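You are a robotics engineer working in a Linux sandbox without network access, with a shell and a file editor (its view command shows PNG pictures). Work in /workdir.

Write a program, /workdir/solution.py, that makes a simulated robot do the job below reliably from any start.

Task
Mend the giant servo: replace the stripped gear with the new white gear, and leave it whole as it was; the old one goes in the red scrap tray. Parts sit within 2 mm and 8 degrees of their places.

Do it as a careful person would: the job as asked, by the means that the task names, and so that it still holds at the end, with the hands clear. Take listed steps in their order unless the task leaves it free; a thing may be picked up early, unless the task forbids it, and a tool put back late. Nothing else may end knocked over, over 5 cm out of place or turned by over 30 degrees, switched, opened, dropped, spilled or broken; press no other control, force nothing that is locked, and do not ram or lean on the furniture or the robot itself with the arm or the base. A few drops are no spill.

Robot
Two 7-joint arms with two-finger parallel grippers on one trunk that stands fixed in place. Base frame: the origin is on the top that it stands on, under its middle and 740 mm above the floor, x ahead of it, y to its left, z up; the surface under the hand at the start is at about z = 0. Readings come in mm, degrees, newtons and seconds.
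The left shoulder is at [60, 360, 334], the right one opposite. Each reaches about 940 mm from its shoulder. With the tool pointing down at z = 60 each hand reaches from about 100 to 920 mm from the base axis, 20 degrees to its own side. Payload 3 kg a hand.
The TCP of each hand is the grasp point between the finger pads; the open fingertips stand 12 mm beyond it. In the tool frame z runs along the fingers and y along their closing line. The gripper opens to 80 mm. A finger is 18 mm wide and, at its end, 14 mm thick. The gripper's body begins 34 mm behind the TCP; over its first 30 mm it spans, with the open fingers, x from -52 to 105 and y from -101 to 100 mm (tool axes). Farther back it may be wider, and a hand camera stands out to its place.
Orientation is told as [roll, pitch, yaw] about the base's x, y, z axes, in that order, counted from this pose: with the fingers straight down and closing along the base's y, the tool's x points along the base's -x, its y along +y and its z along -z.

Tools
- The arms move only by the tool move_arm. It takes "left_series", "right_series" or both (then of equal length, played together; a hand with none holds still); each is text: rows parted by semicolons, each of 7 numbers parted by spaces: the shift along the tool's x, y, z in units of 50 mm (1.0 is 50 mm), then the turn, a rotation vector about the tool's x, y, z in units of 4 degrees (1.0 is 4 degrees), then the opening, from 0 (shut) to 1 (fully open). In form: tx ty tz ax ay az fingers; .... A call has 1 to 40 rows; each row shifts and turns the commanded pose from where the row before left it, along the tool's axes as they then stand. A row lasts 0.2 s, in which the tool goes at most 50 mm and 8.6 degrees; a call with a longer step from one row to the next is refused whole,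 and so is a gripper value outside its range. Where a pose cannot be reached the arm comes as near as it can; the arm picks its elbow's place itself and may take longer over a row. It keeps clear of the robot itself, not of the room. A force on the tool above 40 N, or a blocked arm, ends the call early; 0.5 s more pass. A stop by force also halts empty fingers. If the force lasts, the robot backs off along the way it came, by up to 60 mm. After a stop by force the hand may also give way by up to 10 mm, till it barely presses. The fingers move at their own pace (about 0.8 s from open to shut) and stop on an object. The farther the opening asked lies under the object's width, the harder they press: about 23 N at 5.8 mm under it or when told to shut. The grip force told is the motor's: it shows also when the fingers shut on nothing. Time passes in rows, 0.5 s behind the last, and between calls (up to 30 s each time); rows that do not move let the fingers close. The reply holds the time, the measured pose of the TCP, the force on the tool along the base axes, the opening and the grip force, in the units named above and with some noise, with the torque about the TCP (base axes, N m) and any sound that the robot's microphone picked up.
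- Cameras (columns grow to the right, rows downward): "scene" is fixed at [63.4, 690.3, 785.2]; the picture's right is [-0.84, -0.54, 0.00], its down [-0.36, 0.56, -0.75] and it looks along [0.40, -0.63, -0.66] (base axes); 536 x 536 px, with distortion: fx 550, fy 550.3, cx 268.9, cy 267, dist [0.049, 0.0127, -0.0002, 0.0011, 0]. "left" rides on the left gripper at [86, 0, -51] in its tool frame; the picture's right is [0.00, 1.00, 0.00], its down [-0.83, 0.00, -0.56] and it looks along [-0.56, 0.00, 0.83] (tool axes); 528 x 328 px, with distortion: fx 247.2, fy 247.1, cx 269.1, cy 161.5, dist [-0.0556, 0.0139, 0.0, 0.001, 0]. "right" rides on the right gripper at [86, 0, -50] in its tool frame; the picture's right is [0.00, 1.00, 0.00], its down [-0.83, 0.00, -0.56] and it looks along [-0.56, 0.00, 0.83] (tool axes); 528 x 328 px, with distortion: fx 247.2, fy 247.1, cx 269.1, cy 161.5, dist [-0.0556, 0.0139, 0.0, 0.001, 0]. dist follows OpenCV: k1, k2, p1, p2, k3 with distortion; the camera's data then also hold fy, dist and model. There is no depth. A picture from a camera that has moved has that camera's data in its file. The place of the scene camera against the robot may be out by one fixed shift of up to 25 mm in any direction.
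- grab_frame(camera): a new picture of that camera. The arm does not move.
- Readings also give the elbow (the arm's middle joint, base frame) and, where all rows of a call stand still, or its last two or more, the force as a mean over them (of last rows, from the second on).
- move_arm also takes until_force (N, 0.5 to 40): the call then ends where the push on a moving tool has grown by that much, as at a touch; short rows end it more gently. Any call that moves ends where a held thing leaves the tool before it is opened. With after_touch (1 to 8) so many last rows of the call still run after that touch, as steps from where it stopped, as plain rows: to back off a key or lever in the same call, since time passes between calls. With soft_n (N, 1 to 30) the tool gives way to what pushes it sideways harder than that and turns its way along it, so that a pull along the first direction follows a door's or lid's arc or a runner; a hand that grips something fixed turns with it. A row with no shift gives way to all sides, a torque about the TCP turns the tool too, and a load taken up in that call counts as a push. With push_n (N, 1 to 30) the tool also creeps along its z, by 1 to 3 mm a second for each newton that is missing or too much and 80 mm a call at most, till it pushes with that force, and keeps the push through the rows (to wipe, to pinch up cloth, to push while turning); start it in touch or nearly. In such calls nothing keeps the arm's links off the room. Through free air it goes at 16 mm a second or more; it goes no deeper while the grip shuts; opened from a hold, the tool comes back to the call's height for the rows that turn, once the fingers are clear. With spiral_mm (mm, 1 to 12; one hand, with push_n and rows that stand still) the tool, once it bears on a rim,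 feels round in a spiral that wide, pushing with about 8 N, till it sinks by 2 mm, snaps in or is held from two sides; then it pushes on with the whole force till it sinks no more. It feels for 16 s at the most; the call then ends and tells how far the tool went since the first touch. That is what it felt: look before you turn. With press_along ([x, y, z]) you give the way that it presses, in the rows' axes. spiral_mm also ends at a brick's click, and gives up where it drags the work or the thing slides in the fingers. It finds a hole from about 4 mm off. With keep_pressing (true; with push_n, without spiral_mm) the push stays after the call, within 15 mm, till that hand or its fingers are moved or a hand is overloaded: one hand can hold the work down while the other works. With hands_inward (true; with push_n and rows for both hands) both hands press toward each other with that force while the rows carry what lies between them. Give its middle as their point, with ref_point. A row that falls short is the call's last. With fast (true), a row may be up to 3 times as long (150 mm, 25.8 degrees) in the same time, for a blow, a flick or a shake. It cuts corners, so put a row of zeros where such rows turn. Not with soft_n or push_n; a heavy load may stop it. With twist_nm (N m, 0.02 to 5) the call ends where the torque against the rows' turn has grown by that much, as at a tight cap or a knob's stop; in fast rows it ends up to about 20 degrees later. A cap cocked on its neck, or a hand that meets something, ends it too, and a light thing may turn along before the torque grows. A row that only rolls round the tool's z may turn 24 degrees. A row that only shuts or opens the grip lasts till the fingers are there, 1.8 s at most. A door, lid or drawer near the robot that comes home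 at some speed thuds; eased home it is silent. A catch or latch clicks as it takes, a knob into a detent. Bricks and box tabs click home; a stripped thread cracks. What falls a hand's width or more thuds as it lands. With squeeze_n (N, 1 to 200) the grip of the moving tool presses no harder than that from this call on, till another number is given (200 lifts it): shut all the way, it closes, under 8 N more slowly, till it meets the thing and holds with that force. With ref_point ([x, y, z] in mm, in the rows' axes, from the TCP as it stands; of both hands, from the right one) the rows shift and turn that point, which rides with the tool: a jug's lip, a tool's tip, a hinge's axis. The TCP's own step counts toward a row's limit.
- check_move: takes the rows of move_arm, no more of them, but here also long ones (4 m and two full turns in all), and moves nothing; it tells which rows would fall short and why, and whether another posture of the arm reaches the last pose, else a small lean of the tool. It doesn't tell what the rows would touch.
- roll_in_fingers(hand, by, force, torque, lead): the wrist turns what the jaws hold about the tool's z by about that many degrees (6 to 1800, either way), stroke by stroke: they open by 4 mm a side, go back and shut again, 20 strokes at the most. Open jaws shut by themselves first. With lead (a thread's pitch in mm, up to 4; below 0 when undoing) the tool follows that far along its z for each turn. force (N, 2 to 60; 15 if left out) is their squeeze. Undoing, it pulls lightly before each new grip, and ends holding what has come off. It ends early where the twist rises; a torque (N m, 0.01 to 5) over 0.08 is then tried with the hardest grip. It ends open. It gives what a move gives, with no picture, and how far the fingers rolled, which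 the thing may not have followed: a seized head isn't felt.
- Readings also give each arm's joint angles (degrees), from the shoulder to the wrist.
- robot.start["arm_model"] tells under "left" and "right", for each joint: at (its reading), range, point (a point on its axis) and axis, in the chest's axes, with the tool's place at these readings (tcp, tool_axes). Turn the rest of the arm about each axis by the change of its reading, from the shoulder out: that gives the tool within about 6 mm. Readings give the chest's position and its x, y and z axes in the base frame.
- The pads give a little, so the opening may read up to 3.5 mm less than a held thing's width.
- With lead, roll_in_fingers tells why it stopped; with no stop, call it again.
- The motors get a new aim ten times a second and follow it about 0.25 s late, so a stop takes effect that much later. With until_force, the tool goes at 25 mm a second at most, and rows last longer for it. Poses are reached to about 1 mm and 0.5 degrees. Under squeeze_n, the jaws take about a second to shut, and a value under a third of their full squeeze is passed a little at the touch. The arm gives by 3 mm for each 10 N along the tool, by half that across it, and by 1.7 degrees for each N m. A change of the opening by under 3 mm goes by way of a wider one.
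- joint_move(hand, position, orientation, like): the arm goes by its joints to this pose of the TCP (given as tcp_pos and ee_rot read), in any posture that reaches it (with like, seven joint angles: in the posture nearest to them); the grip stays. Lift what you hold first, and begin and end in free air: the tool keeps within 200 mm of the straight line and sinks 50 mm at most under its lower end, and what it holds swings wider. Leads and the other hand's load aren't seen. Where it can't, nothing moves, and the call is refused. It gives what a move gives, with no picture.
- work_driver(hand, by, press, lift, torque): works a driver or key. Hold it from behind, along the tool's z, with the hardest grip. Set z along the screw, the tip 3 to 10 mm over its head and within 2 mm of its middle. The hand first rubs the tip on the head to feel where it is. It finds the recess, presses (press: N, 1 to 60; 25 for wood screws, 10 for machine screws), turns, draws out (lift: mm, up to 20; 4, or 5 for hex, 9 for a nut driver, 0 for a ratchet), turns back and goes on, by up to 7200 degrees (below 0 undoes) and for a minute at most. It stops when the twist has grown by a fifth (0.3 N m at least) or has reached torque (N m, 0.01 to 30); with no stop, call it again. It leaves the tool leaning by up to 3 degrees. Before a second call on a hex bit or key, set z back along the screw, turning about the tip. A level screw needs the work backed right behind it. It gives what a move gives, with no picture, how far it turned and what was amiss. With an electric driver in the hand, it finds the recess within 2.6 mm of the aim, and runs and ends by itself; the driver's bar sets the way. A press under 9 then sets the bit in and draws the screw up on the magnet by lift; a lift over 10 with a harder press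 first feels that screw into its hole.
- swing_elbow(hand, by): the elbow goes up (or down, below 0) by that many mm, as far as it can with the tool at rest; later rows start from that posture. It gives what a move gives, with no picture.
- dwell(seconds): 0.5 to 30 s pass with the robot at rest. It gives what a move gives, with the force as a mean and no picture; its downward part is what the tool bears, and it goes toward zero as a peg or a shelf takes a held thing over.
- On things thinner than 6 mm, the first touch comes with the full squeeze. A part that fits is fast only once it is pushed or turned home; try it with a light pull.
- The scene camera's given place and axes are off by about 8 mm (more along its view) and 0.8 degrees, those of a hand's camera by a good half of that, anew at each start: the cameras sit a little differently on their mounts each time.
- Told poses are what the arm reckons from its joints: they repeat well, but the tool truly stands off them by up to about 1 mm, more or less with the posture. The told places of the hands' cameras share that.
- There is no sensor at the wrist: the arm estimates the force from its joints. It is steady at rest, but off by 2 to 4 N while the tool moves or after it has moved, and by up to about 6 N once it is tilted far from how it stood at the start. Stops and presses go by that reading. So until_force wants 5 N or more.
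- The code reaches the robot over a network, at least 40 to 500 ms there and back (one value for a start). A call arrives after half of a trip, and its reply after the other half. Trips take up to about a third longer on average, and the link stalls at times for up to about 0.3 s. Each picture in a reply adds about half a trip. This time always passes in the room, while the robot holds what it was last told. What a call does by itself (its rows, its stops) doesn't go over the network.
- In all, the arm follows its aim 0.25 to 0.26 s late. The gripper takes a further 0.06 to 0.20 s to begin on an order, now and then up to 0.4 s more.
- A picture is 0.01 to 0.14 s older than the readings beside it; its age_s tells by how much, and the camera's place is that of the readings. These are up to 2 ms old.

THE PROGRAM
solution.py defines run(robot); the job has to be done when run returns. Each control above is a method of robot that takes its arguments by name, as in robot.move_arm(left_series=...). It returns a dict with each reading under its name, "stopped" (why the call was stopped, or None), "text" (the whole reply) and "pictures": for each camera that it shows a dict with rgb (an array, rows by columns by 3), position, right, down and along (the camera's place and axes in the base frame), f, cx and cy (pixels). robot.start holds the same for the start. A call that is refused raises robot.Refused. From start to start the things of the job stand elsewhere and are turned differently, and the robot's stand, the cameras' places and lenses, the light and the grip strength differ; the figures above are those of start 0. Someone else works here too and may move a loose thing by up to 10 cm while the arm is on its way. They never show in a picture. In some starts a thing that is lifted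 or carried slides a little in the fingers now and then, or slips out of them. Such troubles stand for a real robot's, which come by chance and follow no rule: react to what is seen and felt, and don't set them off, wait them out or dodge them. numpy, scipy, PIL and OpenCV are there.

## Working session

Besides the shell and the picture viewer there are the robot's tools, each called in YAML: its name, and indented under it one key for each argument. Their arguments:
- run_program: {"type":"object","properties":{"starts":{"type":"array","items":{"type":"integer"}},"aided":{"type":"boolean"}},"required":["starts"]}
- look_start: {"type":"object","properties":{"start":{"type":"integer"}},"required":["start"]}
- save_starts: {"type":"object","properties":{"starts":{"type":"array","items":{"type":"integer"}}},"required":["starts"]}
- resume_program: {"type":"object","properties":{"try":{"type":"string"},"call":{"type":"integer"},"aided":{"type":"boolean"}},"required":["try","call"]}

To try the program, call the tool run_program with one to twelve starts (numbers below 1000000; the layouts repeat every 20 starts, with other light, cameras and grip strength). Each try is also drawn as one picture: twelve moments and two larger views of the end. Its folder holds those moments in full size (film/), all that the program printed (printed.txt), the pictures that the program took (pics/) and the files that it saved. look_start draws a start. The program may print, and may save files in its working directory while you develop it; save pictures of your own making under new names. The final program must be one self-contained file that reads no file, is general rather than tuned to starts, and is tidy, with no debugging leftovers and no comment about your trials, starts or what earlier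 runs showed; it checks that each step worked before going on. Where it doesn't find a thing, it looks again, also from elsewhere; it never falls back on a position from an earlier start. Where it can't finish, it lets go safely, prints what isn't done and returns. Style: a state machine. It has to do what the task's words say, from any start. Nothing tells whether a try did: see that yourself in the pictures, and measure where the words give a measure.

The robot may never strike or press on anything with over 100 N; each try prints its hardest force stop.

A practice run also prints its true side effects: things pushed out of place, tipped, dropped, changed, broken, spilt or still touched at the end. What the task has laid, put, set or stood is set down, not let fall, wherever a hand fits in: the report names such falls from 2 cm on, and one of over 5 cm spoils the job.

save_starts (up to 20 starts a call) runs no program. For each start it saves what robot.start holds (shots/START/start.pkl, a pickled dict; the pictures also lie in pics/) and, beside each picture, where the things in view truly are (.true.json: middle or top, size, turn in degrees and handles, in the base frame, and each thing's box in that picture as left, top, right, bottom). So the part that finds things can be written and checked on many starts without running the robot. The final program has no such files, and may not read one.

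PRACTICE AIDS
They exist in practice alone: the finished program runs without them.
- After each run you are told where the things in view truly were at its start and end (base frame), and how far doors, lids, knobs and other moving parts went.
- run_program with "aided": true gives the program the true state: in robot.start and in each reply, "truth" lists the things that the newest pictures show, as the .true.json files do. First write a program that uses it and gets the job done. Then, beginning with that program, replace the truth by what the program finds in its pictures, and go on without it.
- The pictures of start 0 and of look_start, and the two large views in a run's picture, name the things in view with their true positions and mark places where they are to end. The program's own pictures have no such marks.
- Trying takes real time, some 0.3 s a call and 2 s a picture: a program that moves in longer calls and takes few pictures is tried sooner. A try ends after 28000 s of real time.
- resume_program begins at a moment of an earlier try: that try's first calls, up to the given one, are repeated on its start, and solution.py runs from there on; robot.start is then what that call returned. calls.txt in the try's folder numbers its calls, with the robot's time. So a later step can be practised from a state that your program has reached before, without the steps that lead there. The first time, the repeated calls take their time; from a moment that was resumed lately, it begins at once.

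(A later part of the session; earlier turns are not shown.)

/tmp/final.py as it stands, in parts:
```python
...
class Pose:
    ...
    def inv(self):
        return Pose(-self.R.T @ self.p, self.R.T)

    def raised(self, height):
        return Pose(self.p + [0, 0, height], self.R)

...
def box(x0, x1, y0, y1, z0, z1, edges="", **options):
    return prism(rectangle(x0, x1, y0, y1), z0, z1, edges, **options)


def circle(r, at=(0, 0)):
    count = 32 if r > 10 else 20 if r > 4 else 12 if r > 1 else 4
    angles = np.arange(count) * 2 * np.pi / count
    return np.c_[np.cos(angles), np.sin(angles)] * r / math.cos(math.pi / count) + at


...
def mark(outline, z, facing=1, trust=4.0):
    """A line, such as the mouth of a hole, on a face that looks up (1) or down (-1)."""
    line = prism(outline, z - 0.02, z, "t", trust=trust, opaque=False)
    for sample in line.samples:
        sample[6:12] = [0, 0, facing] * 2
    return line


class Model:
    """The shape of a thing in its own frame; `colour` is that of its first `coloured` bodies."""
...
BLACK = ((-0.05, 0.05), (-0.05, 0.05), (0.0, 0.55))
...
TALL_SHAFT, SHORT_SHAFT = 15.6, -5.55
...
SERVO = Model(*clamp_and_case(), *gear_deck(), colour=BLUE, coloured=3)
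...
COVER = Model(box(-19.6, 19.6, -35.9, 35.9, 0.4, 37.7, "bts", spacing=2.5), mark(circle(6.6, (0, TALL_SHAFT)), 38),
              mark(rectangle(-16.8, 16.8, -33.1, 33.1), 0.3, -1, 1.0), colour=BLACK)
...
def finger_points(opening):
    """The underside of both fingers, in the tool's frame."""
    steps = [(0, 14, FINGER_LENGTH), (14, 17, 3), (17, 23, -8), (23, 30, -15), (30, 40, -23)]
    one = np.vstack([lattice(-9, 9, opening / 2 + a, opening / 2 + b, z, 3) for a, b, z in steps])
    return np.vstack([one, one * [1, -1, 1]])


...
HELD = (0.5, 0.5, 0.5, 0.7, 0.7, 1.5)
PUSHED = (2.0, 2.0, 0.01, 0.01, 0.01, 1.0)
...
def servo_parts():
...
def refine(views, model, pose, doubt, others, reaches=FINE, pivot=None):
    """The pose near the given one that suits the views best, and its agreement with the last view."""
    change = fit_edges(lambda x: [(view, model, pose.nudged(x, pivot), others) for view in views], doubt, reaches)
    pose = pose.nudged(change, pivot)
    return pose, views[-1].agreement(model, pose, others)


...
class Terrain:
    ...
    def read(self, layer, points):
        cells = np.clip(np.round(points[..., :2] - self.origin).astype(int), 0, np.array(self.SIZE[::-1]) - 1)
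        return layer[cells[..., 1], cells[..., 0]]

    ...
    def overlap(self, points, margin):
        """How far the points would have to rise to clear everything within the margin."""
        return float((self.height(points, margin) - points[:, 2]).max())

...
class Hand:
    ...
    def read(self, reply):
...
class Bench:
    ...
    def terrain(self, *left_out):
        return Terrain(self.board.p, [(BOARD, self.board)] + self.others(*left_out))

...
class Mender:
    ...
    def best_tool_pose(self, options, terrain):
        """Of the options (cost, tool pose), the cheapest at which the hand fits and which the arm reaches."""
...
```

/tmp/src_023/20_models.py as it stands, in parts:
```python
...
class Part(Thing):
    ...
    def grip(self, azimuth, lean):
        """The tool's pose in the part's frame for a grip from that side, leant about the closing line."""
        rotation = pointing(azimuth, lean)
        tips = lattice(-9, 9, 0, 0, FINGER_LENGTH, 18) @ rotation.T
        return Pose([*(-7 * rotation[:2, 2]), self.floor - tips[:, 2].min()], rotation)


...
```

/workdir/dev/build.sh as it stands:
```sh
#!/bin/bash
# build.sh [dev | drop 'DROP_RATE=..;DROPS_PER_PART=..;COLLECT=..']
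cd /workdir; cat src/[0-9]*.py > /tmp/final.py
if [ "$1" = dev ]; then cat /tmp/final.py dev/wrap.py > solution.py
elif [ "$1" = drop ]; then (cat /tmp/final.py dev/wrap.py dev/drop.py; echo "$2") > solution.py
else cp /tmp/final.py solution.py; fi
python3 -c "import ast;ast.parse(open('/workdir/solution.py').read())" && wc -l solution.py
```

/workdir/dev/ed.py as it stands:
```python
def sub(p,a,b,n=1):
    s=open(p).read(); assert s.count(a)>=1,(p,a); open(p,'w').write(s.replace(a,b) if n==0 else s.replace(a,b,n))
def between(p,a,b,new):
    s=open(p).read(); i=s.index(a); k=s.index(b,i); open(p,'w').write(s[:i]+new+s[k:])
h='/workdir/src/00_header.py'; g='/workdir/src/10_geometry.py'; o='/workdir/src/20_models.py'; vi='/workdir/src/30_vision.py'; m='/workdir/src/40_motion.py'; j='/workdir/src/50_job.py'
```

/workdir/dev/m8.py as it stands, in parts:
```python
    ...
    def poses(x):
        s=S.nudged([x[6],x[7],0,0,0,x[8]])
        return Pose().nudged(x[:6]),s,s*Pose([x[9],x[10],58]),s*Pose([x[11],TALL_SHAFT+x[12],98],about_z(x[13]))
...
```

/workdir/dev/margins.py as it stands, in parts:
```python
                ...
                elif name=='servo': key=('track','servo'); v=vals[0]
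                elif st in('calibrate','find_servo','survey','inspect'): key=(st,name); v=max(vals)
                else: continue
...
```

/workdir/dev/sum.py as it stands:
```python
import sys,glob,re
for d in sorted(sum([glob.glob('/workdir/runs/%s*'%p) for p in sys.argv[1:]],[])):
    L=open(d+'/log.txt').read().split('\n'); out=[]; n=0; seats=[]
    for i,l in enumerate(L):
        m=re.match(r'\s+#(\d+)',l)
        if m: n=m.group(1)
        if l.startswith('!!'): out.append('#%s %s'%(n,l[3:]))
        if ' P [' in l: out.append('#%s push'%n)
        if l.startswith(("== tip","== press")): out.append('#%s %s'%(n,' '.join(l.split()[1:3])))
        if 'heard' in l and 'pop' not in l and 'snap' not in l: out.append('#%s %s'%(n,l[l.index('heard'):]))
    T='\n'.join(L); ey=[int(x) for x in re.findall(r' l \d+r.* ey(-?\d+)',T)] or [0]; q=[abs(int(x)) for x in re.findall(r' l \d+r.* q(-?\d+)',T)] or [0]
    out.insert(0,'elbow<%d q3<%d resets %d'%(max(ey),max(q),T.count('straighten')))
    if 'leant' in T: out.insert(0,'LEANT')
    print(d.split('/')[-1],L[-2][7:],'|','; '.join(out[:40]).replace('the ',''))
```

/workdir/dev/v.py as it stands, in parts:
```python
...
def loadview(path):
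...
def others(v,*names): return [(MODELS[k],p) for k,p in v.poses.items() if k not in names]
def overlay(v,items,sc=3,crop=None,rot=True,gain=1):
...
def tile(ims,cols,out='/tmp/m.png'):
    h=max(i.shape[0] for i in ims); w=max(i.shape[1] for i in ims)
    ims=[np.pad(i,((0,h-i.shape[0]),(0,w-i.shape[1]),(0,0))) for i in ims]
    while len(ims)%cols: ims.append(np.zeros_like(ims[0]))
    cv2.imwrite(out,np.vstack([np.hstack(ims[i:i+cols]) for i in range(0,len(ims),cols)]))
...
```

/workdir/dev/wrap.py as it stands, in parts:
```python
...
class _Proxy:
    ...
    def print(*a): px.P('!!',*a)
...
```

```bash
cd /workdir && cat > /tmp/t.py <<'E'
exec(open('/workdir/dev/v.py').read())
import re,collections
P={p.name:p for p in servo_parts()}
R=collections.defaultdict(list)
for run in sorted(sum([glob.glob('/workdir/runs/%s*'%a) for a in ('023','029','030','032','035','037')],[])):
    L=open(run+'/log.txt').read().split('\n'); st=None; cur=None; done=set()
    for l in L:
        m=re.match(r'== (\w+) (.*?) ?t\d+',l)
        if m: st,part=m.groups(); cur=None
        m=re.match(r'\s+#(\d+) picture',l)
        if m and st=='seat' and part not in done:
            done.add(part); v=loadview(run+'/v%03d.pkl'%int(m.group(1)))
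            tr={t['name']:t for t in v.truth if 'centre' in t}
            name={'servo arm':'red servo arm'}.get(part,part)
            if name not in tr or 'clamped giant servo' not in tr or abs(v.tool.yaw+90)>20 or v.tool.tilt<175: continue
            pp,a=refine([v],P[part].model,v.poses[part],HELD,[],pivot=v.tool.p)
            v.poses[part]=pp
            S,_=refine([v],SERVO,v.poses['servo'],PUSHED,others(v,'servo'))
            hold=v.tool.inv()*pp
            target=(S*P[part].seat).p+(v.tool.p-pp.p)
            cur=dict(part=part,e=np.array(tr[name]['centre'][:2])-pp(P[part].model.centre)[:2],s=np.array(tr['clamped giant servo']['centre'][:2])-S.p[:2],target=target,tilt=pp.R[:2,2]*57.3)
        m=re.match(r'\s+#\d+ t\S+ l \d+r U \[(.*?)\] \[(.*?)\]',l)
        if m and cur:
            p=np.array(eval(m.group(1))); R[cur['part']].append(np.r_[cur['e'],cur['s'],p[:2]-cur['target'][:2],cur['tilt'],eval(m.group(2))[:2]]); cur=None
print('true-believed part xy | servo xy | TCP-target at stop | tilt xy | roll pitch')
for k,r in R.items(): print('%-12s n%d'%(k,len(r)),np.mean(r,0),'\n               sd',np.std(r,0))
E
python3 /tmp/t.py; grep -h "== seat gear cover" -A12 runs/037_start{131,18,217,210}/log.txt | grep " l \|servo \[" | cut -c1-190
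```

```text
true-believed part xy | servo xy | TCP-target at stop | tilt xy | roll pitch
white gear   n17 [ 0.04 -0.04  0.19 -0.14  0.19 -0.13 -0.08 -0.05 -0.04 -0.01] 
               sd [0.59 0.49 0.54 0.41 0.18 0.25 0.11 0.12 0.26 0.22]
brass gear   n24 [-0.09 -0.31  0.04  0.02  0.16 -0.06 -0.06 -0.07 -0.04 -0.14] 
               sd [0.56 0.66 0.52 0.44 0.31 0.26 0.14 0.18 0.22 0.18]
output gear  n26 [ 0.05 -0.11  0.04 -0.03  0.15 -0.07  0.    0.03 -0.03  0.02] 
               sd [0.49 0.58 0.53 0.43 0.21 0.23 0.16 0.13 0.22 0.21]
gear cover   n26 [ 0.01  0.52 -0.03 -0.09 -0.04 -0.04  0.03  0.13  0.02  0.11] 
               sd [0.44 0.41 0.48 0.5  0.39 0.29 0.16 0.19 0.19 0.31]
servo arm    n26 [-0.11  0.09  0.04 -0.03  0.07  0.02 -0.07  0.01  0.01  0.04] 
               sd [0.62 0.54 0.64 0.52 0.32 0.24 0.17 0.16 0.19 0.2 ]
   #162 t262.5 l 12r   [356.9, 39.1, 175.1] [-0.1, -0.5, -89.6] F [-0.6, 0.7, 0.4] op 39.5 gf 41.1 ey304 q29  
   #164 t264.8 l 4r   [356.8, 39.3, 149.7] [-0.1, -0.5, -89.6] F [-0.8, 2.0, 2.1] op 39.5 gf 41.2 ey298 q29  
   #165 t271.8 l 32r U [357.0, 39.3, 96.2] [-0.2, -0.5, -89.6] F [-0.9, 1.6, 1.3] op 39.5 gf 41.0 ey282 q25 STOP stopped in row 31 (left hand): the force on the tool changed ['heard: snap']
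   #166 t273.5 l 4r   [356.7, 39.2, 95.4] [-0.2, -0.5, -89.6] F [-0.5, 2.2, 1.2] op 57.5 gf 0.2 ey281 q25  
   -> gear cover at [357.4  39.6  70.1] yaw 0.4 tilt 0.3 | true [357.0, 40.0] z70.0 yaw 0.0 tilt 0 hold  servo [357.53  39.68] 0.4
   #167 t274.9 l 3r   [356.8, 39.1, 135.0] [-0.2, -0.5, -89.5] F [-1.6, 1.7, -0.6] op 57.5 gf 0.1 ey293 q29  
   -> gear cover at [357.1  40.2  70.2] yaw 0.2 tilt 0.0 | true [357.0, 40.0] z70.0 yaw 0.0 tilt 0 hold  servo [357.14  40.21] 0.22
   #166 t232.3 l 11r   [357.2, 40.0, 174.6] [-0.1, 0.2, -89.7] F [1.6, 0.3, -0.5] op 39.6 gf 42.3 ey303 q32  
   #168 t234.1 l 4r   [356.6, 40.0, 148.8] [-0.1, 0.2, -89.7] F [-0.9, 2.9, 0.1] op 39.6 gf 41.8 ey298 q32  
   #169 t240.2 l 32r U [356.9, 40.6, 100.3] [0.1, 0.7, -89.7] F [0.9, 0.4, 0.9] op 39.6 gf 41.8 ey286 q28 STOP stopped in row 27 (left hand): the force on the tool changed 
   #170 t242.1 l 8r U [356.6, 40.4, 95.6] [0.0, 0.3, -89.6] F [3.0, -0.3, -0.7] op 39.6 gf 41.6 ey285 q28 STOP stopped in row 6 (left hand): the force on the tool changed  ['heard: snap']
   #171 t243.6 l 4r   [356.6, 40.5, 94.5] [0.0, 0.4, -89.6] F [1.9, -0.1, -0.8] op 57.6 gf 0.1 ey285 q27  
   -> gear cover at [356.5  39.7  70.1] yaw 0.6 tilt 0.2 | true [357.0, 41.0] z70.0 yaw 0.0 tilt 0 hold  servo [356.56  39.5 ] 0.38
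   #172 t245.0 l 4r   [356.4, 40.3, 134.5] [0.0, 0.3, -89.6] F [-1.9, 0.1, -1.4] op 57.6 gf 0.2 ey295 q32  
   #162 t226.3 l 11r   [356.5, 141.0, 173.7] [0.0, 0.2, -89.5] F [0.4, 0.4, 0.5] op 39.4 gf 35.5 ey316 q33  
   #164 t228.0 l 4r   [356.8, 141.2, 148.4] [0.0, 0.2, -89.1] F [0.2, -0.1, 0.4] op 39.4 gf 36.3 ey313 q34  
   #165 t233.6 l 32r U [356.6, 141.3, 100.6] [0.5, 0.3, -89.1] F [-0.3, 0.8, 1.9] op 39.4 gf 35.8 ey311 q35 STOP stopped in row 25 (left hand): the force on the tool changed 
   #166 t235.7 l 9r U [356.7, 141.0, 95.3] [0.1, 0.2, -89.3] F [-1.5, 2.4, 2.6] op 39.4 gf 36.1 ey312 q35 STOP stopped in row 7 (left hand): the force on the tool changed  ['heard: snap']
   #167 t237.1 l 4r   [356.9, 140.9, 94.7] [0.1, 0.5, -89.3] F [0.3, 0.8, 0.7] op 57.6 gf 0.1 ey313 q35  
   -> gear cover at [357.1 140.9  70.5] yaw 0.2 tilt 0.2 | true [356.0, 141.0] z70.0 yaw 1.0 tilt 0 hold  servo [357.06 140.88] 0.35
   #168 t238.6 l 4r   [357.0, 140.7, 135.5] [0.1, 0.5, -89.3] F [0.2, 2.4, 0.2] op 57.6 gf 0.1 ey309 q36  
   #160 t271.9 l 14r   [357.2, 190.1, 175.1] [0.2, -0.2, -89.7] F [-0.8, -0.2, 1.8] op 39.6 gf 25.3 ey349 q14  
   #162 t274.2 l 4r   [357.3, 189.8, 148.7] [0.2, -0.2, -89.7] F [-1.9, 2.0, 3.0] op 39.6 gf 24.9 ey339 q15  
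   #163 t281.2 l 32r U [356.8, 189.7, 96.1] [0.0, -0.3, -89.7] F [-2.8, 1.8, 4.0] op 39.8 gf 25.4 ey319 q16 STOP stopped in row 30 (left hand): the force on the tool changed ['heard: snap']
   #164 t282.9 l 4r   [357.2, 190.2, 94.4] [0.0, -0.3, -89.7] F [-0.7, 1.1, 3.3] op 56.8 gf 0.0 ey319 q16  
   -> gear cover at [357.  189.6  70.2] yaw 0.3 tilt 0.2 | true [357.0, 191.0] z70.0 yaw 0.0 tilt 0 hold  servo [357.22 189.91] 0.28
   #165 t284.6 l 4r   [357.1, 189.9, 134.9] [-0.2, 0.0, -89.8] F [-0.3, 2.3, 0.2] op 56.8 gf 0.1 ey333 q15  
   -> gear cover at [356.7 190.2  70.2] yaw 0.3 tilt 0.0 | true [357.0, 191.0] z70.0 yaw 0.0 tilt 0 hold  servo [356.74 190.24] 0.27
```

```bash
cd /workdir && cat > /tmp/t.py <<'E'
exec(open('/workdir/dev/v.py').read())
import re,collections
G=collections.defaultdict(list)
for run in sorted(sum([glob.glob('/workdir/runs/%s*'%a) for a in ('023','029','030','032','035','037')],[])):
    L=open(run+'/log.txt').read().split('\n'); st=None; n=0; pend=None
    for l in L:
        m=re.match(r'== (\w+) (.*?) ?t\d+',l)
        if m:
            if pend and m.group(1)=='grasp': G['board'].append(pend)
            pend=None; st,part=m.groups()
        m=re.match(r'\s+#(\d+) picture',l)
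        if m and part=='gear cover' and st in('seat','approach','lift'):
            v=loadview(run+'/v%03d.pkl'%int(m.group(1)))
            tr={t['name']:t for t in v.truth if 'centre' in t}.get('gear cover')
            if not tr or abs(v.tool.yaw+90)>20 or v.tool.tilt<175 or tr['tilt']>1 or abs(tr['yaw']+90)>20: continue
            v.true=np.array([*tr['centre'][:2],tr['foot_top_z'][0]])
            if st=='approach':
                if 'gear cover' in v.state['stack']: G['stack'].append(v)
                elif v.true[2]<13: pend=v
            else: G[st].append(v)
def cover(L=35.9,top=37.7,bot=0.4,hy=TALL_SHAFT,hz=38,hr=6.6,ht=4.0):
    return Model(box(-19.6,19.6,-L,L,bot,top,'bts',spacing=2.5),mark(circle(hr,(0,hy)),hz,trust=ht),colour=BLACK)
def test(**k):
    M=cover(**k); out=''
    for g in ('stack','board','lift','seat'):
        E=[];A=[]
        for v in G[g]:
            p=v.poses['gear cover']
            if g in('lift','seat'):
                for _ in range(2): p,a=refine([v],M,p,HELD,[],pivot=v.tool.p)
            else: p,a=refine([v],M,p,(3,3,0.2,0.1,0.1,5),others(v,'gear cover'))
            E.append(v.true-np.r_[p(M.centre)[:2],p.p[2]]);A.append(a)
        out+=' | %s y%+.2f z%+.2f a%.3f'%(g,*np.mean(E,0)[1:],np.mean(A))
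    print('%-34s'%k,out,flush=True)
print({k:len(v) for k,v in G.items()})
test()
for k in (dict(L=35.5),dict(L=36.3),dict(top=38.1),dict(top=37.3),dict(bot=0),dict(bot=0.8),dict(hz=38.4),dict(hr=6.3),dict(hr=6.9),dict(ht=0.01)): test(**k)
v=G['seat'][-1]; p,a=refine([v],COVER,v.poses['gear cover'],HELD,[],pivot=v.tool.p)
tile([overlay(v,[(COVER,p,[])],3,(800,620),gain=2.5)],1)
E
python3 /tmp/t.py
```

```text
{'stack': 31, 'lift': 59, 'board': 27, 'seat': 30}
{}                                  | stack y+0.29 z+0.27 a0.823 | board y+0.38 z+0.29 a0.796 | lift y+0.45 z-2.60 a0.780 | seat y+0.48 z-0.16 a0.794
{'L': 35.5}                         | stack y+0.15 z+0.23 a0.835 | board y+0.23 z+0.24 a0.801 | lift y+0.10 z-2.62 a0.788 | seat y+0.13 z-0.20 a0.794
{'L': 36.3}                         | stack y+0.54 z+0.28 a0.780 | board y+0.52 z+0.33 a0.759 | lift y+0.79 z-2.52 a0.759 | seat y+0.84 z-0.04 a0.777
{'top': 38.1}                       | stack y+0.19 z+0.30 a0.775 | board y+0.36 z+0.32 a0.741 | lift y+0.55 z-2.44 a0.774 | seat y+0.58 z-0.01 a0.779
{'top': 37.3}                       | stack y+0.50 z+0.22 a0.849 | board y+0.40 z+0.24 a0.817 | lift y+0.43 z-2.63 a0.757 | seat y+0.47 z-0.17 a0.777
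{'bot': 0}                          | stack y+0.29 z+0.27 a0.823 | board y+0.41 z+0.30 a0.795 | lift y+0.56 z-2.62 a0.760 | seat y+0.59 z-0.17 a0.776
{'bot': 0.8}                        | stack y+0.34 z+0.27 a0.831 | board y+0.34 z+0.29 a0.793 | lift y+0.32 z-2.59 a0.788 | seat y+0.36 z-0.14 a0.801
{'hz': 38.4}                        | stack y+0.18 z+0.27 a0.815 | board y+0.15 z+0.32 a0.785 | lift y+0.52 z-2.30 a0.739 | seat y+0.55 z+0.17 a0.760
{'hr': 6.3}                         | stack y+0.36 z+0.26 a0.841 | board y+0.32 z+0.27 a0.763 | lift y+0.39 z-2.81 a0.734 | seat y+0.43 z-0.34 a0.746
{'hr': 6.9}                         | stack y+0.42 z+0.26 a0.804 | board y+0.43 z+0.32 a0.767 | lift y+0.52 z-2.37 a0.751 | seat y+0.55 z+0.06 a0.764
{'ht': 0.01}                        | stack y+0.38 z+0.26 a0.849 | board y+0.40 z+0.29 a0.770 | lift y+0.49 z-2.57 a0.760 | seat y+0.50 z-0.15 a0.787
```

View /tmp/m.png

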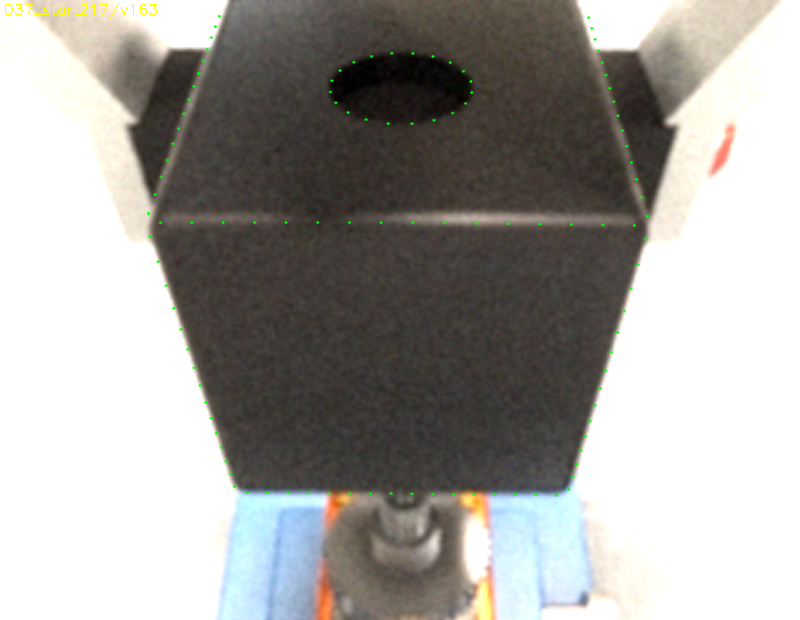

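```bash
cd /workdir && sed -i 's/^test()$//; s/^for k in (dict(L=35.5).*$/for k in (dict(L=35.4,bot=0.6,top=37.5),dict(L=35.4,bot=0.6,top=37.5,W=19.4),dict(L=35.4,bot=0.7,top=37.6,W=19.3),dict(L=35.3,bot=0.6,top=37.7,W=19.4),dict(L=35.5,bot=0.8,top=37.5,W=19.4)): test(**k)/; s/def cover(L=35.9,/def cover(W=19.6,L=35.9,/; s/box(-19.6,19.6,-L/box(-W,W,-L/' /tmp/t.py && python3 /tmp/t.py; grep -n "35.9\|19.6" src/*.py
```

```text
{'stack': 31, 'lift': 59, 'board': 27, 'seat': 30}
{'L': 35.4, 'bot': 0.6, 'top': 37.5}  | stack y+0.22 z+0.20 a0.839 | board y+0.21 z+0.19 a0.800 | lift y-0.10 z-2.71 a0.790 | seat y-0.07 z-0.29 a0.800
{'L': 35.4, 'bot': 0.6, 'top': 37.5, 'W': 19.4}  | stack y+0.00 z+0.13 a0.817 | board y+0.08 z+0.11 a0.808 | lift y-0.35 z-2.90 a0.766 | seat y-0.34 z-0.49 a0.784
{'L': 35.4, 'bot': 0.7, 'top': 37.6, 'W': 19.3}  | stack y-0.09 z+0.11 a0.808 | board y+0.01 z+0.08 a0.799 | lift y-0.44 z-2.91 a0.751 | seat y-0.45 z-0.53 a0.769
{'L': 35.3, 'bot': 0.6, 'top': 37.7, 'W': 19.4}  | stack y-0.07 z+0.14 a0.823 | board y+0.04 z+0.12 a0.803 | lift y-0.41 z-2.81 a0.779 | seat y-0.40 z-0.39 a0.788
{'L': 35.5, 'bot': 0.8, 'top': 37.5, 'W': 19.4}  | stack y+0.02 z+0.14 a0.831 | board y+0.10 z+0.12 a0.812 | lift y-0.33 z-2.88 a0.772 | seat y-0.31 z-0.47 a0.790
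src/20_models.py:68:SHUT_SERVO = Model(*clamp_and_case(), box(-19.6, 19.6, -35.9, 35.9, 58, 95.7, "ts", spacing=4), colour=BLUE, coloured=3)
src/20_models.py:70:COVER = Model(box(-19.6, 19.6, -35.9, 35.9, 0.4, 37.7, "bts", spacing=2.5), mark(circle(6.6, (0, TALL_SHAFT)), 38),
```

```bash
cd /workdir && python3 - <<'E'
exec(open('dev/ed.py').read())
sub(o,'COVER = Model(box(-19.6, 19.6, -35.9, 35.9, 0.4, 37.7,','COVER = Model(box(-19.6, 19.6, -35.4, 35.4, 0.6, 37.5,')
E
dev/build.sh dev
```

```text
1663 solution.py
```

run_program:
  starts: [159,141,202,204,203,207,212,213]
  aided: true

```text
start 159: the program ran to its end; ended at 304 s after 196 calls; force stops 0; side effects: none; picture: runs/039_start159/film.png
truly, at the start (base frame, mm): white gear middle [287.0, 30.0, 27.0], turned -90.0 degrees; gear cover middle [357.0, 190.0, 89.0], turned -90.0 degrees; red servo arm middle [357.0, 206.0, 117.0], turned -90.0 degrees; red scrap tray top [386.0, 42.0, 16.0], turned -36.0 degrees; servo leaflet middle [644.0, 188.0, 133.0], turned -91.0 degrees; clamped giant servo middle [357.0, 190.0, 66.0], turned -90.0 degrees; red scrap tray middle [386.0, 42.0, 23.0], turned -36.0 degrees; servo project board middle [357.0, 190.0, 14.0], turned -90.0 degrees
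truly, at the end (base frame, mm): gear cover middle [357.0, 190.0, 89.0], turned -90.0 degrees; red servo arm middle [357.0, 206.0, 117.0], turned -90.0 degrees; stripped gear middle [385.0, 42.0, 23.0], turned -90.0 degrees; red scrap tray top [386.0, 42.0, 16.0], turned -36.0 degrees; clamped giant servo middle [357.0, 190.0, 66.0], turned -90.0 degrees; servo project board middle [357.0, 190.0, 14.0], turned -90.0 degrees; red scrap tray middle [386.0, 42.0, 23.0], turned -36.0 degrees; servo leaflet middle [644.0, 188.0, 133.0], turned -91.0 degrees; white signal plug middle [387.0, -592.0, 5.0], turned -90.0 degrees

start 141: the program ran to its end; ended at 292 s after 192 calls; force stops 0; side effects: none; picture: runs/039_start141/film.png
truly, at the start (base frame, mm): white gear middle [237.0, -70.0, 27.0], turned -90.0 degrees; gear cover middle [307.0, 90.0, 89.0], turned -90.0 degrees; red servo arm middle [307.0, 106.0, 117.0], turned -90.0 degrees; red scrap tray top [338.0, -90.0, 16.0], turned 85.0 degrees; red scrap tray middle [338.0, -90.0, 23.0], turned 85.0 degrees; servo leaflet middle [589.0, 90.0, 133.0], turned -90.0 degrees; clamped giant servo middle [307.0, 90.0, 66.0], turned -90.0 degrees; servo project board middle [307.0, 90.0, 14.0], turned -90.0 degrees
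truly, at the end (base frame, mm): gear cover middle [306.0, 91.0, 89.0], turned -89.0 degrees; red servo arm middle [306.0, 107.0, 117.0], turned -89.0 degrees; stripped gear middle [339.0, -90.0, 23.0], turned -92.0 degrees; red scrap tray top [338.0, -90.0, 16.0], turned 85.0 degrees; clamped giant servo middle [306.0, 91.0, 66.0], turned -89.0 degrees; servo project board middle [307.0, 90.0, 14.0], turned -90.0 degrees; red scrap tray middle [338.0, -90.0, 23.0], turned 85.0 degrees; servo leaflet middle [589.0, 90.0, 133.0], turned -90.0 degrees; white signal plug middle [337.0, -692.0, 5.0], turned -90.0 degrees

start 202: the program ran to its end; ended at 294 s after 193 calls; force stops 0; side effects: none; picture: runs/039_start202/film.png
truly, at the start (base frame, mm): white gear middle [287.0, -20.0, 27.0], turned -90.0 degrees; gear cover middle [357.0, 140.0, 89.0], turned -90.0 degrees; red servo arm middle [357.0, 156.0, 117.0], turned -90.0 degrees; red scrap tray top [298.0, -111.0, 16.0], turned 136.0 degrees; servo leaflet middle [646.0, 156.0, 133.0], turned -90.0 degrees; red scrap tray middle [298.0, -111.0, 23.0], turned 136.0 degrees; clamped giant servo middle [357.0, 140.0, 66.0], turned -90.0 degrees; servo project board middle [357.0, 140.0, 14.0], turned -90.0 degrees
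truly, at the end (base frame, mm): gear cover middle [356.0, 141.0, 89.0], turned -90.0 degrees; red servo arm middle [356.0, 156.0, 117.0], turned -90.0 degrees; stripped gear middle [298.0, -109.0, 23.0], turned -95.0 degrees; red scrap tray top [298.0, -111.0, 16.0], turned 136.0 degrees; clamped giant servo middle [356.0, 141.0, 66.0], turned -89.0 degrees; servo project board middle [357.0, 140.0, 14.0], turned -90.0 degrees; servo leaflet middle [646.0, 156.0, 133.0], turned -90.0 degrees; red scrap tray middle [298.0, -111.0, 23.0], turned 136.0 degrees; white signal plug middle [387.0, -642.0, 5.0], turned -90.0 degrees

start 204: the program ran to its end; ended at 329 s after 194 calls; force stops 0; side effects: none; picture: runs/039_start204/film.png
truly, at the start (base frame, mm): white gear middle [287.0, -120.0, 27.0], turned -90.0 degrees; gear cover middle [357.0, 40.0, 89.0], turned -90.0 degrees; red servo arm middle [357.0, 56.0, 117.0], turned -90.0 degrees; red scrap tray top [366.0, -77.0, 16.0], turned -1.0 degrees; servo leaflet middle [643.0, 21.0, 133.0], turned -89.0 degrees; red scrap tray middle [366.0, -77.0, 23.0], turned -1.0 degrees; clamped giant servo middle [357.0, 40.0, 66.0], turned -90.0 degrees; servo project board middle [357.0, 40.0, 14.0], turned -90.0 degrees
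truly, at the end (base frame, mm): gear cover middle [357.0, 40.0, 89.0], turned -90.0 degrees; red servo arm middle [357.0, 56.0, 117.0], turned -90.0 degrees; stripped gear middle [364.0, -77.0, 23.0], turned -50.0 degrees; red scrap tray top [366.0, -77.0, 16.0], turned -2.0 degrees; clamped giant servo middle [357.0, 40.0, 66.0], turned -90.0 degrees; servo project board middle [357.0, 40.0, 14.0], turned -90.0 degrees; red scrap tray middle [366.0, -77.0, 23.0], turned -2.0 degrees; servo leaflet middle [643.0, 21.0, 133.0], turned -89.0 degrees; white signal plug middle [387.0, -742.0, 5.0], turned -90.0 degrees

start 203: the program ran to its end; ended at 316 s after 192 calls; force stops 0; side effects: none; picture: runs/039_start203/film.png
truly, at the start (base frame, mm): white gear middle [287.0, -20.0, 27.0], turned -90.0 degrees; gear cover middle [357.0, 140.0, 89.0], turned -90.0 degrees; red servo arm middle [357.0, 156.0, 117.0], turned -90.0 degrees; red scrap tray top [387.0, -140.0, 16.0], turned -90.0 degrees; servo leaflet middle [636.0, 173.0, 133.0], turned -90.0 degrees; clamped giant servo middle [357.0, 140.0, 66.0], turned -90.0 degrees; servo project board middle [357.0, 140.0, 14.0], turned -90.0 degrees; red scrap tray middle [387.0, -140.0, 23.0], turned -90.0 degrees
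truly, at the end (base frame, mm): gear cover middle [357.0, 140.0, 89.0], turned -90.0 degrees; red servo arm middle [357.0, 156.0, 117.0], turned -90.0 degrees; stripped gear middle [387.0, -140.0, 23.0], turned -90.0 degrees; red scrap tray top [387.0, -140.0, 16.0], turned -90.0 degrees; clamped giant servo middle [357.0, 140.0, 66.0], turned -90.0 degrees; servo project board middle [357.0, 140.0, 14.0], turned -90.0 degrees; servo leaflet middle [636.0, 173.0, 133.0], turned -90.0 degrees; red scrap tray middle [387.0, -140.0, 23.0], turned -90.0 degrees; white signal plug middle [387.0, -642.0, 5.0], turned -90.0 degrees

start 207: the program ran to its end; ended at 265 s after 202 calls; force stops 0; side effects: none; picture: runs/039_start207/film.png
truly, at the start (base frame, mm): white gear middle [237.0, -20.0, 27.0], turned -90.0 degrees; gear cover middle [307.0, 140.0, 89.0], turned -90.0 degrees; red servo arm middle [307.0, 156.0, 117.0], turned -90.0 degrees; red scrap tray top [285.0, -102.0, 16.0], turned -18.0 degrees; servo leaflet middle [597.0, 135.0, 133.0], turned -90.0 degrees; red scrap tray middle [285.0, -102.0, 23.0], turned -18.0 degrees; clamped giant servo middle [307.0, 140.0, 66.0], turned -90.0 degrees; servo project board middle [307.0, 140.0, 14.0], turned -90.0 degrees
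truly, at the end (base frame, mm): gear cover middle [306.0, 140.0, 89.0], turned -89.0 degrees; red servo arm middle [306.0, 156.0, 117.0], turned -90.0 degrees; stripped gear middle [285.0, -101.0, 23.0], turned -89.0 degrees; red scrap tray top [285.0, -102.0, 16.0], turned -18.0 degrees; clamped giant servo middle [306.0, 140.0, 66.0], turned -90.0 degrees; servo project board middle [307.0, 140.0, 14.0], turned -90.0 degrees; servo leaflet middle [597.0, 135.0, 133.0], turned -90.0 degrees; red scrap tray middle [285.0, -102.0, 23.0], turned -18.0 degrees; white signal plug middle [337.0, -642.0, 5.0], turned -90.0 degrees

start 212: the program ran to its end; ended at 326 s after 205 calls; force stops 0; side effects: none; picture: runs/039_start212/film.png
truly, at the start (base frame, mm): white gear middle [237.0, -120.0, 27.0], turned -90.0 degrees; gear cover middle [307.0, 40.0, 89.0], turned -90.0 degrees; red servo arm middle [307.0, 56.0, 117.0], turned -90.0 degrees; red scrap tray top [353.0, -96.0, 16.0], turned 95.0 degrees; servo leaflet middle [595.0, 39.0, 133.0], turned -91.0 degrees; red scrap tray middle [353.0, -96.0, 23.0], turned 95.0 degrees; clamped giant servo middle [307.0, 40.0, 66.0], turned -90.0 degrees
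truly, at the end (base frame, mm): gear cover middle [307.0, 40.0, 89.0], turned -90.0 degrees; red servo arm middle [307.0, 56.0, 117.0], turned -90.0 degrees; stripped gear middle [354.0, -97.0, 23.0], turned -110.0 degrees; red scrap tray top [353.0, -96.0, 16.0], turned 95.0 degrees; clamped giant servo middle [307.0, 40.0, 66.0], turned -90.0 degrees; servo project board middle [307.0, 40.0, 14.0], turned -90.0 degrees; red scrap tray middle [353.0, -96.0, 23.0], turned 95.0 degrees; servo leaflet middle [595.0, 39.0, 133.0], turned -91.0 degrees; white signal plug middle [337.0, -742.0, 5.0], turned -90.0 degrees

start 213: the program ran to its end; ended at 76 s after 68 calls; force stops 0; side effects: none; picture: runs/039_start213/film.png
truly, at the start (base frame, mm): white gear middle [287.0, -20.0, 27.0], turned -90.0 degrees; gear cover middle [357.0, 140.0, 89.0], turned -90.0 degrees; red servo arm middle [357.0, 156.0, 117.0], turned -90.0 degrees; red scrap tray top [387.0, -140.0, 16.0], turned -90.0 degrees; servo leaflet middle [642.0, 168.0, 133.0], turned -89.0 degrees; red scrap tray middle [387.0, -140.0, 23.0], turned -90.0 degrees; clamped giant servo middle [357.0, 140.0, 66.0], turned -90.0 degrees; servo project board middle [357.0, 140.0, 14.0], turned -90.0 degrees
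truly, at the end (base frame, mm): white gear middle [287.0, -20.0, 27.0], turned -90.0 degrees; output gear middle [357.0, 156.0, 106.0], turned -90.0 degrees; gear cover middle [357.0, 140.0, 89.0], turned -90.0 degrees; red servo arm middle [357.0, 156.0, 118.0], turned -90.0 degrees; red scrap tray top [387.0, -140.0, 16.0], turned -90.0 degrees; clamped giant servo middle [357.0, 140.0, 66.0], turned -90.0 degrees; servo project board middle [357.0, 140.0, 14.0], turned -90.0 degrees; servo leaflet middle [642.0, 168.0, 133.0], turned -89.0 degrees; red scrap tray middle [387.0, -140.0, 23.0], turned -90.0 degrees; white signal plug middle [387.0, -642.0, 5.0], turned -90.0 degrees
```

```bash
cd /workdir && python3 dev/sum.py 039 | cut -c1-250; awk '/== choose_step/{f=1} f' runs/039_start213/log.txt | cut -c1-240 | head -70
```

```text
039_start141 t292 | elbow<437 q3<26 resets 0; #192 servo is mended
039_start159 t303 | elbow<422 q3<32 resets 0; #196 servo is mended
039_start202 t294 | elbow<413 q3<32 resets 0; #193 servo is mended
039_start203 t316 | elbow<444 q3<33 resets 0; #192 servo is mended
039_start204 t329 | elbow<415 q3<50 resets 1; #194 servo is mended
039_start207 t265 | elbow<437 q3<45 resets 0; #150 output gear stops 17.0 mm above its seat; #202 servo is mended
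039_start212 t326 | elbow<412 q3<36 resets 1; #205 servo is mended
039_start213 t76 | elbow<417 q3<16 resets 0; #20 PARK: there is no room to put servo arm down; #22 PARK: there is no room to put servo arm down; #24 PARK: there is no room to put servo arm down; #26 PARK: there is no room to put servo arm down; #28 P
== choose_step  t26 cpu6
== approach servo arm t26 cpu6
   #15 t29.6 l 7r   [358.0, 156.6, 143.8] [-0.1, 0.0, -90.1] F [-0.9, -1.4, -0.6] op 35.3 gf 0.0 ey340 q4  
   #16 picture
      ag: servo 0.69, arm 0.81, arm 0.81
   -> servo arm at [358.  155.9 110.3] yaw 0.1 tilt 0.0 | true [357.0, 156.0] z110.0 yaw 0.0 tilt 0 hold  servo [357.98 140.39] 0.12
== grasp servo arm t30 cpu6
   #17 t32.2 l 8r U [358.2, 156.4, 123.4] [-0.1, 0.0, -90.1] F [-0.3, -1.0, 0.2] op 35.3 gf 0.0 ey328 q4  
   #18 t33.8 l 3r   [357.2, 156.8, 123.3] [-0.1, 0.0, -90.1] F [-2.8, -0.5, 0.2] op 17.3 gf 44.7 ey327 q4  
   -> servo arm at [358.  155.9 110.3] yaw 0.1 tilt 0.0 | true [357.0, 156.0] z110.0 yaw 0.0 tilt 0 hold [-9.100e-01  1.000e-02  1.299e+01] servo [357.98 140.39] 0.12
== lift servo arm t34 cpu6
   #19 t35.3 l 4r   [357.5, 156.1, 150.4] [-0.1, 0.0, -90.1] F [-0.1, 0.6, -1.5] op 17.3 gf 45.4 ey344 q4  ['heard: pop']
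   #20 picture
      ag: arm 0.81, arm 0.82, arm 0.82, arm 0.65
   -> servo arm at [358.2 155.1 137.5] yaw 0.1 tilt 0.2 | true [357.0, 155.0] z137.0 yaw 0.0 tilt 0 hold [-1.    0.77 12.83] servo [357.98 140.39] 0.12
== park servo arm t35 cpu6
   -> servo arm at [358.2 155.1 137.5] yaw 0.1 tilt 0.2 | true [357.0, 155.0] z137.0 yaw 0.0 tilt 0 hold [-1.    0.77 12.83] servo [357.98 140.39] 0.12
!! PARK: there is no room to put the servo arm down
== recover servo arm t35 cpu6
   -> servo arm at [358.2 155.1 137.5] yaw 0.1 tilt 0.2 | true [357.0, 155.0] z137.0 yaw 0.0 tilt 0 hold [-1.    0.77 12.83] servo [357.98 140.39] 0.12
== lift servo arm t35 cpu6
   #21 t36.8 l 2r   [357.5, 156.1, 150.3] [0.0, 0.0, -90.1] F [0.0, 0.6, -1.7] op 17.3 gf 45.5 ey344 q4  
   #22 picture
      ag: arm 0.83, arm 0.83, arm 0.83, arm 0.65
   -> servo arm at [358.3 155.1 137.5] yaw 0.1 tilt 0.3 | true [357.0, 155.0] z137.0 yaw 0.0 tilt 0 hold [-1.    0.83 12.78] servo [357.98 140.39] 0.12
== park servo arm t37 cpu6
   -> servo arm at [358.3 155.1 137.5] yaw 0.1 tilt 0.3 | true [357.0, 155.0] z137.0 yaw 0.0 tilt 0 hold [-1.    0.83 12.78] servo [357.98 140.39] 0.12
!! PARK: there is no room to put the servo arm down
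== recover servo arm t37 cpu6
   -> servo arm at [358.3 155.1 137.5] yaw 0.1 tilt 0.3 | true [357.0, 155.0] z137.0 yaw 0.0 tilt 0 hold [-1.    0.83 12.78] servo [357.98 140.39] 0.12
== lift servo arm t37 cpu6
   #23 t38.3 l 2r   [357.5, 156.1, 150.3] [0.0, 0.0, -90.1] F [-0.1, 0.5, -1.3] op 17.3 gf 45.1 ey344 q4  
   #24 picture
      ag: arm 0.82, arm 0.81, arm 0.81, arm 0.65
   -> servo arm at [358.3 155.1 137.5] yaw 0.1 tilt 0.3 | true [357.0, 155.0] z137.0 yaw 0.0 tilt 0 hold [-0.98  0.85 12.76] servo [357.98 140.39] 0.12
== park servo arm t38 cpu6
   -> servo arm at [358.3 155.1 137.5] yaw 0.1 tilt 0.3 | true [357.0, 155.0] z137.0 yaw 0.0 tilt 0 hold [-0.98  0.85 12.76] servo [357.98 140.39] 0.12
!! PARK: there is no room to put the servo arm down
== recover servo arm t38 cpu6
   -> servo arm at [358.3 155.1 137.5] yaw 0.1 tilt 0.3 | true [357.0, 155.0] z137.0 yaw 0.0 tilt 0 hold [-0.98  0.85 12.76] servo [357.98 140.39] 0.12
== lift servo arm t38 cpu6
   #25 t39.7 l 2r   [357.5, 156.1, 150.3] [0.0, 0.0, -90.1] F [0.0, 0.5, -1.4] op 17.3 gf 44.7 ey344 q4  
   #26 picture
      ag: arm 0.82, arm 0.82, arm 0.82, arm 0.67
   -> servo arm at [358.4 155.2 137.5] yaw 0.1 tilt 0.3 | true [357.0, 155.0] z137.0 yaw 0.0 tilt 0 hold [-0.95  0.89 12.74] servo [357.98 140.39] 0.12
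== park servo arm t40 cpu7
   -> servo arm at [358.4 155.2 137.5] yaw 0.1 tilt 0.3 | true [357.0, 155.0] z137.0 yaw 0.0 tilt 0 hold [-0.95  0.89 12.74] servo [357.98 140.39] 0.12
!! PARK: there is no room to put the servo arm down
== recover servo arm t40 cpu7
   -> servo arm at [358.4 155.2 137.5] yaw 0.1 tilt 0.3 | true [357.0, 155.0] z137.0 yaw 0.0 tilt 0 hold [-0.95  0.89 12.74] servo [357.98 140.39] 0.12
== lift servo arm t40 cpu7
   #27 t41.2 l 2r   [357.5, 156.1, 150.3] [0.0, 0.0, -90.1] F [0.0, 0.4, -1.2] op 17.3 gf 45.3 ey344 q4  
   #28 picture
      ag: arm 0.83, arm 0.82, arm 0.82, arm 0.67
   -> servo arm at [358.4 155.2 137.5] yaw 0.1 tilt 0.4 | true [357.0, 155.0] z137.0 yaw 0.0 tilt 0 hold [-0.9   0.89 12.72] servo [357.98 140.39] 0.12
== park servo arm t41 cpu7
   -> servo arm at [358.4 155.2 137.5] yaw 0.1 tilt 0.4 | true [357.0, 155.0] z137.0 yaw 0.0 tilt 0 hold [-0.9   0.89 12.72] servo [357.98 140.39] 0.12
!! PARK: there is no room to put the servo arm down
== recover servo arm t41 cpu7
   -> servo arm at [358.4 155.2 137.5] yaw 0.1 tilt 0.4 | true [357.0, 155.0] z137.0 yaw 0.0 tilt 0 hold [-0.9   0.89 12.72] servo [357.98 140.39] 0.12
== lift servo arm t41 cpu7
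   #29 t42.6 l 2r   [357.5, 156.1, 150.3] [0.0, 0.0, -90.1] F [-0.1, 0.4, -1.1] op 17.3 gf 45.4 ey344 q4  
   #30 picture
      ag: arm 0.83, arm 0.83, arm 0.83, arm 0.65
   -> servo arm at [358.4 155.2 137.5] yaw 0.1 tilt 0.4 | true [357.0, 155.0] z137.0 yaw 0.0 tilt 0 hold [-0.87  0.91 12.7 ] servo [357.98 140.39] 0.12
== park servo arm t43 cpu7
   -> servo arm at [358.4 155.2 137.5] yaw 0.1 tilt 0.4 | true [357.0, 155.0] z137.0 yaw 0.0 tilt 0 hold [-0.87  0.91 12.7 ] servo [357.98 140.39] 0.12
!! PARK: there is no room to put the servo arm down
== recover servo arm t43 cpu7
   -> servo arm at [358.4 155.2 137.5] yaw 0.1 tilt 0.4 | true [357.0, 155.0] z137.0 yaw 0.0 tilt 0 hold [-0.87  0.91 12.7 ] servo [357.98 140.39] 0.12
```

```bash
cd /workdir && python3 - <<'E'
exec(open('dev/ed.py').read())
between(j,'    def best_tool_pose(self, options, terrain):','        missed = []',
'''    def best_tool_pose(self, options, terrain):
        """Of the options (cost, tool pose), the cheapest at which the hand fits and which the arm reaches.

        A pose is raised a little where the fingertips would graze the ground.
        """
        fingers, fitting = finger_points(self.grip.opening), []
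        for cost, tool in options:
            rise = np.clip(terrain.overlap(tool(fingers), 0) + 1.0, 0, 3)
            tightness = self.tightness(tool.raised(rise), terrain)
            if tightness is not None:
                fitting.append((cost + rise + 1.5 * tightness, tool.raised(rise)))
''')
E
dev/build.sh dev; grep -A22 "== seat output" runs/039_start207/log.txt | cut -c1-215; python3 dev/drift.py 039 | tail -4
```

```text
1670 solution.py
== seat output gear t186 cpu12
   #143 t189.3 l 10r   [308.1, 154.4, 163.3] [0.0, 0.0, -89.8] F [-1.0, -1.3, 1.2] op 10.9 gf 40.0 ey348 q21  
   #144 picture
      ag: outpu 0.78, outpu 0.74, outpu 0.78, outpu 0.74, servo 0.70
   #145 t190.7 l 3r   [308.0, 154.0, 143.9] [0.0, -0.1, -89.9] F [-0.5, -0.8, 0.8] op 10.9 gf 39.7 ey338 q22  
   #146 t191.6 l 2r   [308.0, 154.0, 143.9] [0.0, -0.1, -89.9] F [-0.4, -0.7, 0.7] op 10.9 gf 39.9 ey338 q22  
   #147 t192.6 l 2r   [308.0, 154.0, 143.9] [0.0, -0.1, -89.9] F [-0.7, -0.8, 0.8] op 10.9 gf 40.2 ey338 q22  
   #148 t194.6 l 23r U [307.6, 154.5, 138.3] [-0.1, -0.1, -89.8] F [-1.0, -1.4, 0.7] op 10.9 gf 40.1 ey334 q22 STOP stopped in row 7 (left hand): the force on the tool changed  
   #149 t196.3 l 19r U [307.3, 154.6, 134.1] [0.0, -0.1, -89.8] F [-0.9, -0.1, 2.2] op 10.9 gf 40.2 ey332 q22 STOP stopped in row 6 (left hand): the force on the tool changed  
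   #150 t197.5 l 15r U [307.8, 154.6, 131.2] [-0.1, -0.2, -89.9] F [-1.9, -2.4, 0.9] op 10.9 gf 40.0 ey330 q22 STOP stopped in row 3 (left hand): the force on the tool changed  
!! the output gear stops 17.0 mm above its seat
   #151 t198.7 l 3r   [307.7, 154.9, 146.5] [0.2, 0.5, -89.4] F [-1.0, -1.1, 1.7] op 10.9 gf 40.1 ey339 q22  
   #152 picture
      ag: outpu 0.74, outpu 0.74, outpu 0.72, outpu 0.71, servo 0.71
   #153 t199.8 l 2r   [307.7, 154.9, 144.3] [0.2, 0.5, -89.4] F [-0.2, -1.1, 1.9] op 10.9 gf 39.5 ey337 q22  
   #154 t200.8 l 2r   [307.7, 154.9, 144.3] [0.2, 0.5, -89.4] F [-0.1, -1.5, 1.8] op 10.9 gf 39.9 ey338 q22  
   #155 t201.7 l 2r   [307.2, 154.2, 144.1] [0.3, 0.0, -89.4] F [-0.2, -1.2, 2.5] op 10.9 gf 39.7 ey337 q22  
   #156 t206.9 l 23r U [307.3, 153.6, 114.0] [0.4, 0.0, -89.9] F [0.1, -0.9, 3.4] op 10.9 gf 39.8 ey320 q23 STOP stopped in row 23 (left hand): the force on the tool changed 
   #157 t208.3 l 3r   [307.3, 153.6, 114.0] [0.4, 0.0, -89.9] F [0.5, 0.1, 2.3] op 24.0 gf 0.0 ey320 q23  
   -> output gear at [307.9 153.6  92.7] yaw -0.0 tilt 0.3 | true [307.0, 155.0] z93.0 yaw 13.0 tilt 0 hold  servo [307.99 138.79] 0.15
== check output gear t208 cpu12
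   #158 t209.4 l 3r   [307.1, 154.1, 146.3] [0.4, 0.0, -89.9] F [0.9, -1.1, 1.9] op 24.0 gf 0.0 ey340 q22  
   #159 picture
on output gear check                 n 7 tracked [-0.21  0.19  0.21] +- [0.33 0.36 0.24]  true [-0.29  0.29]
on gear cover check                  n 7 tracked [-0.43  0.32  0.2 ] +- [0.38 0.4  0.26]  true [-0.29  0.29]
on servo arm check                   n 7 tracked [-0.5   0.37  0.3 ] +- [0.44 0.47 0.26]  true [-0.43  0.29]
off stripped gear inspect            n 7 tracked [-0.38  0.43  0.39] +- [0.33 0.5  0.22]  true [-0.43  0.29]
```

```bash
cd /workdir && sed -i "s/elif st in('calibrate','find_servo','survey','inspect')/elif name=='tray' and st=='scrap': key=(st,name); v=vals[-1]\n                elif st in('calibrate','find_servo','survey','inspect')/" dev/margins.py && python3 dev/margins.py 023 029 030 032 037 039 | grep "tray"
```

```text
inspect       tray   n32 med 0.81 | 030_46:0.77 032_55:0.77 023_35:0.78 032_59:0.78
scrap         tray   n29 med 0.68 | 039_204:0.54 037_131:0.57 030_58:0.62 039_159:0.62
survey        tray   n38 med 0.85 | 037_131:0.71 030_44:0.74 037_204:0.75 039_204:0.76
```

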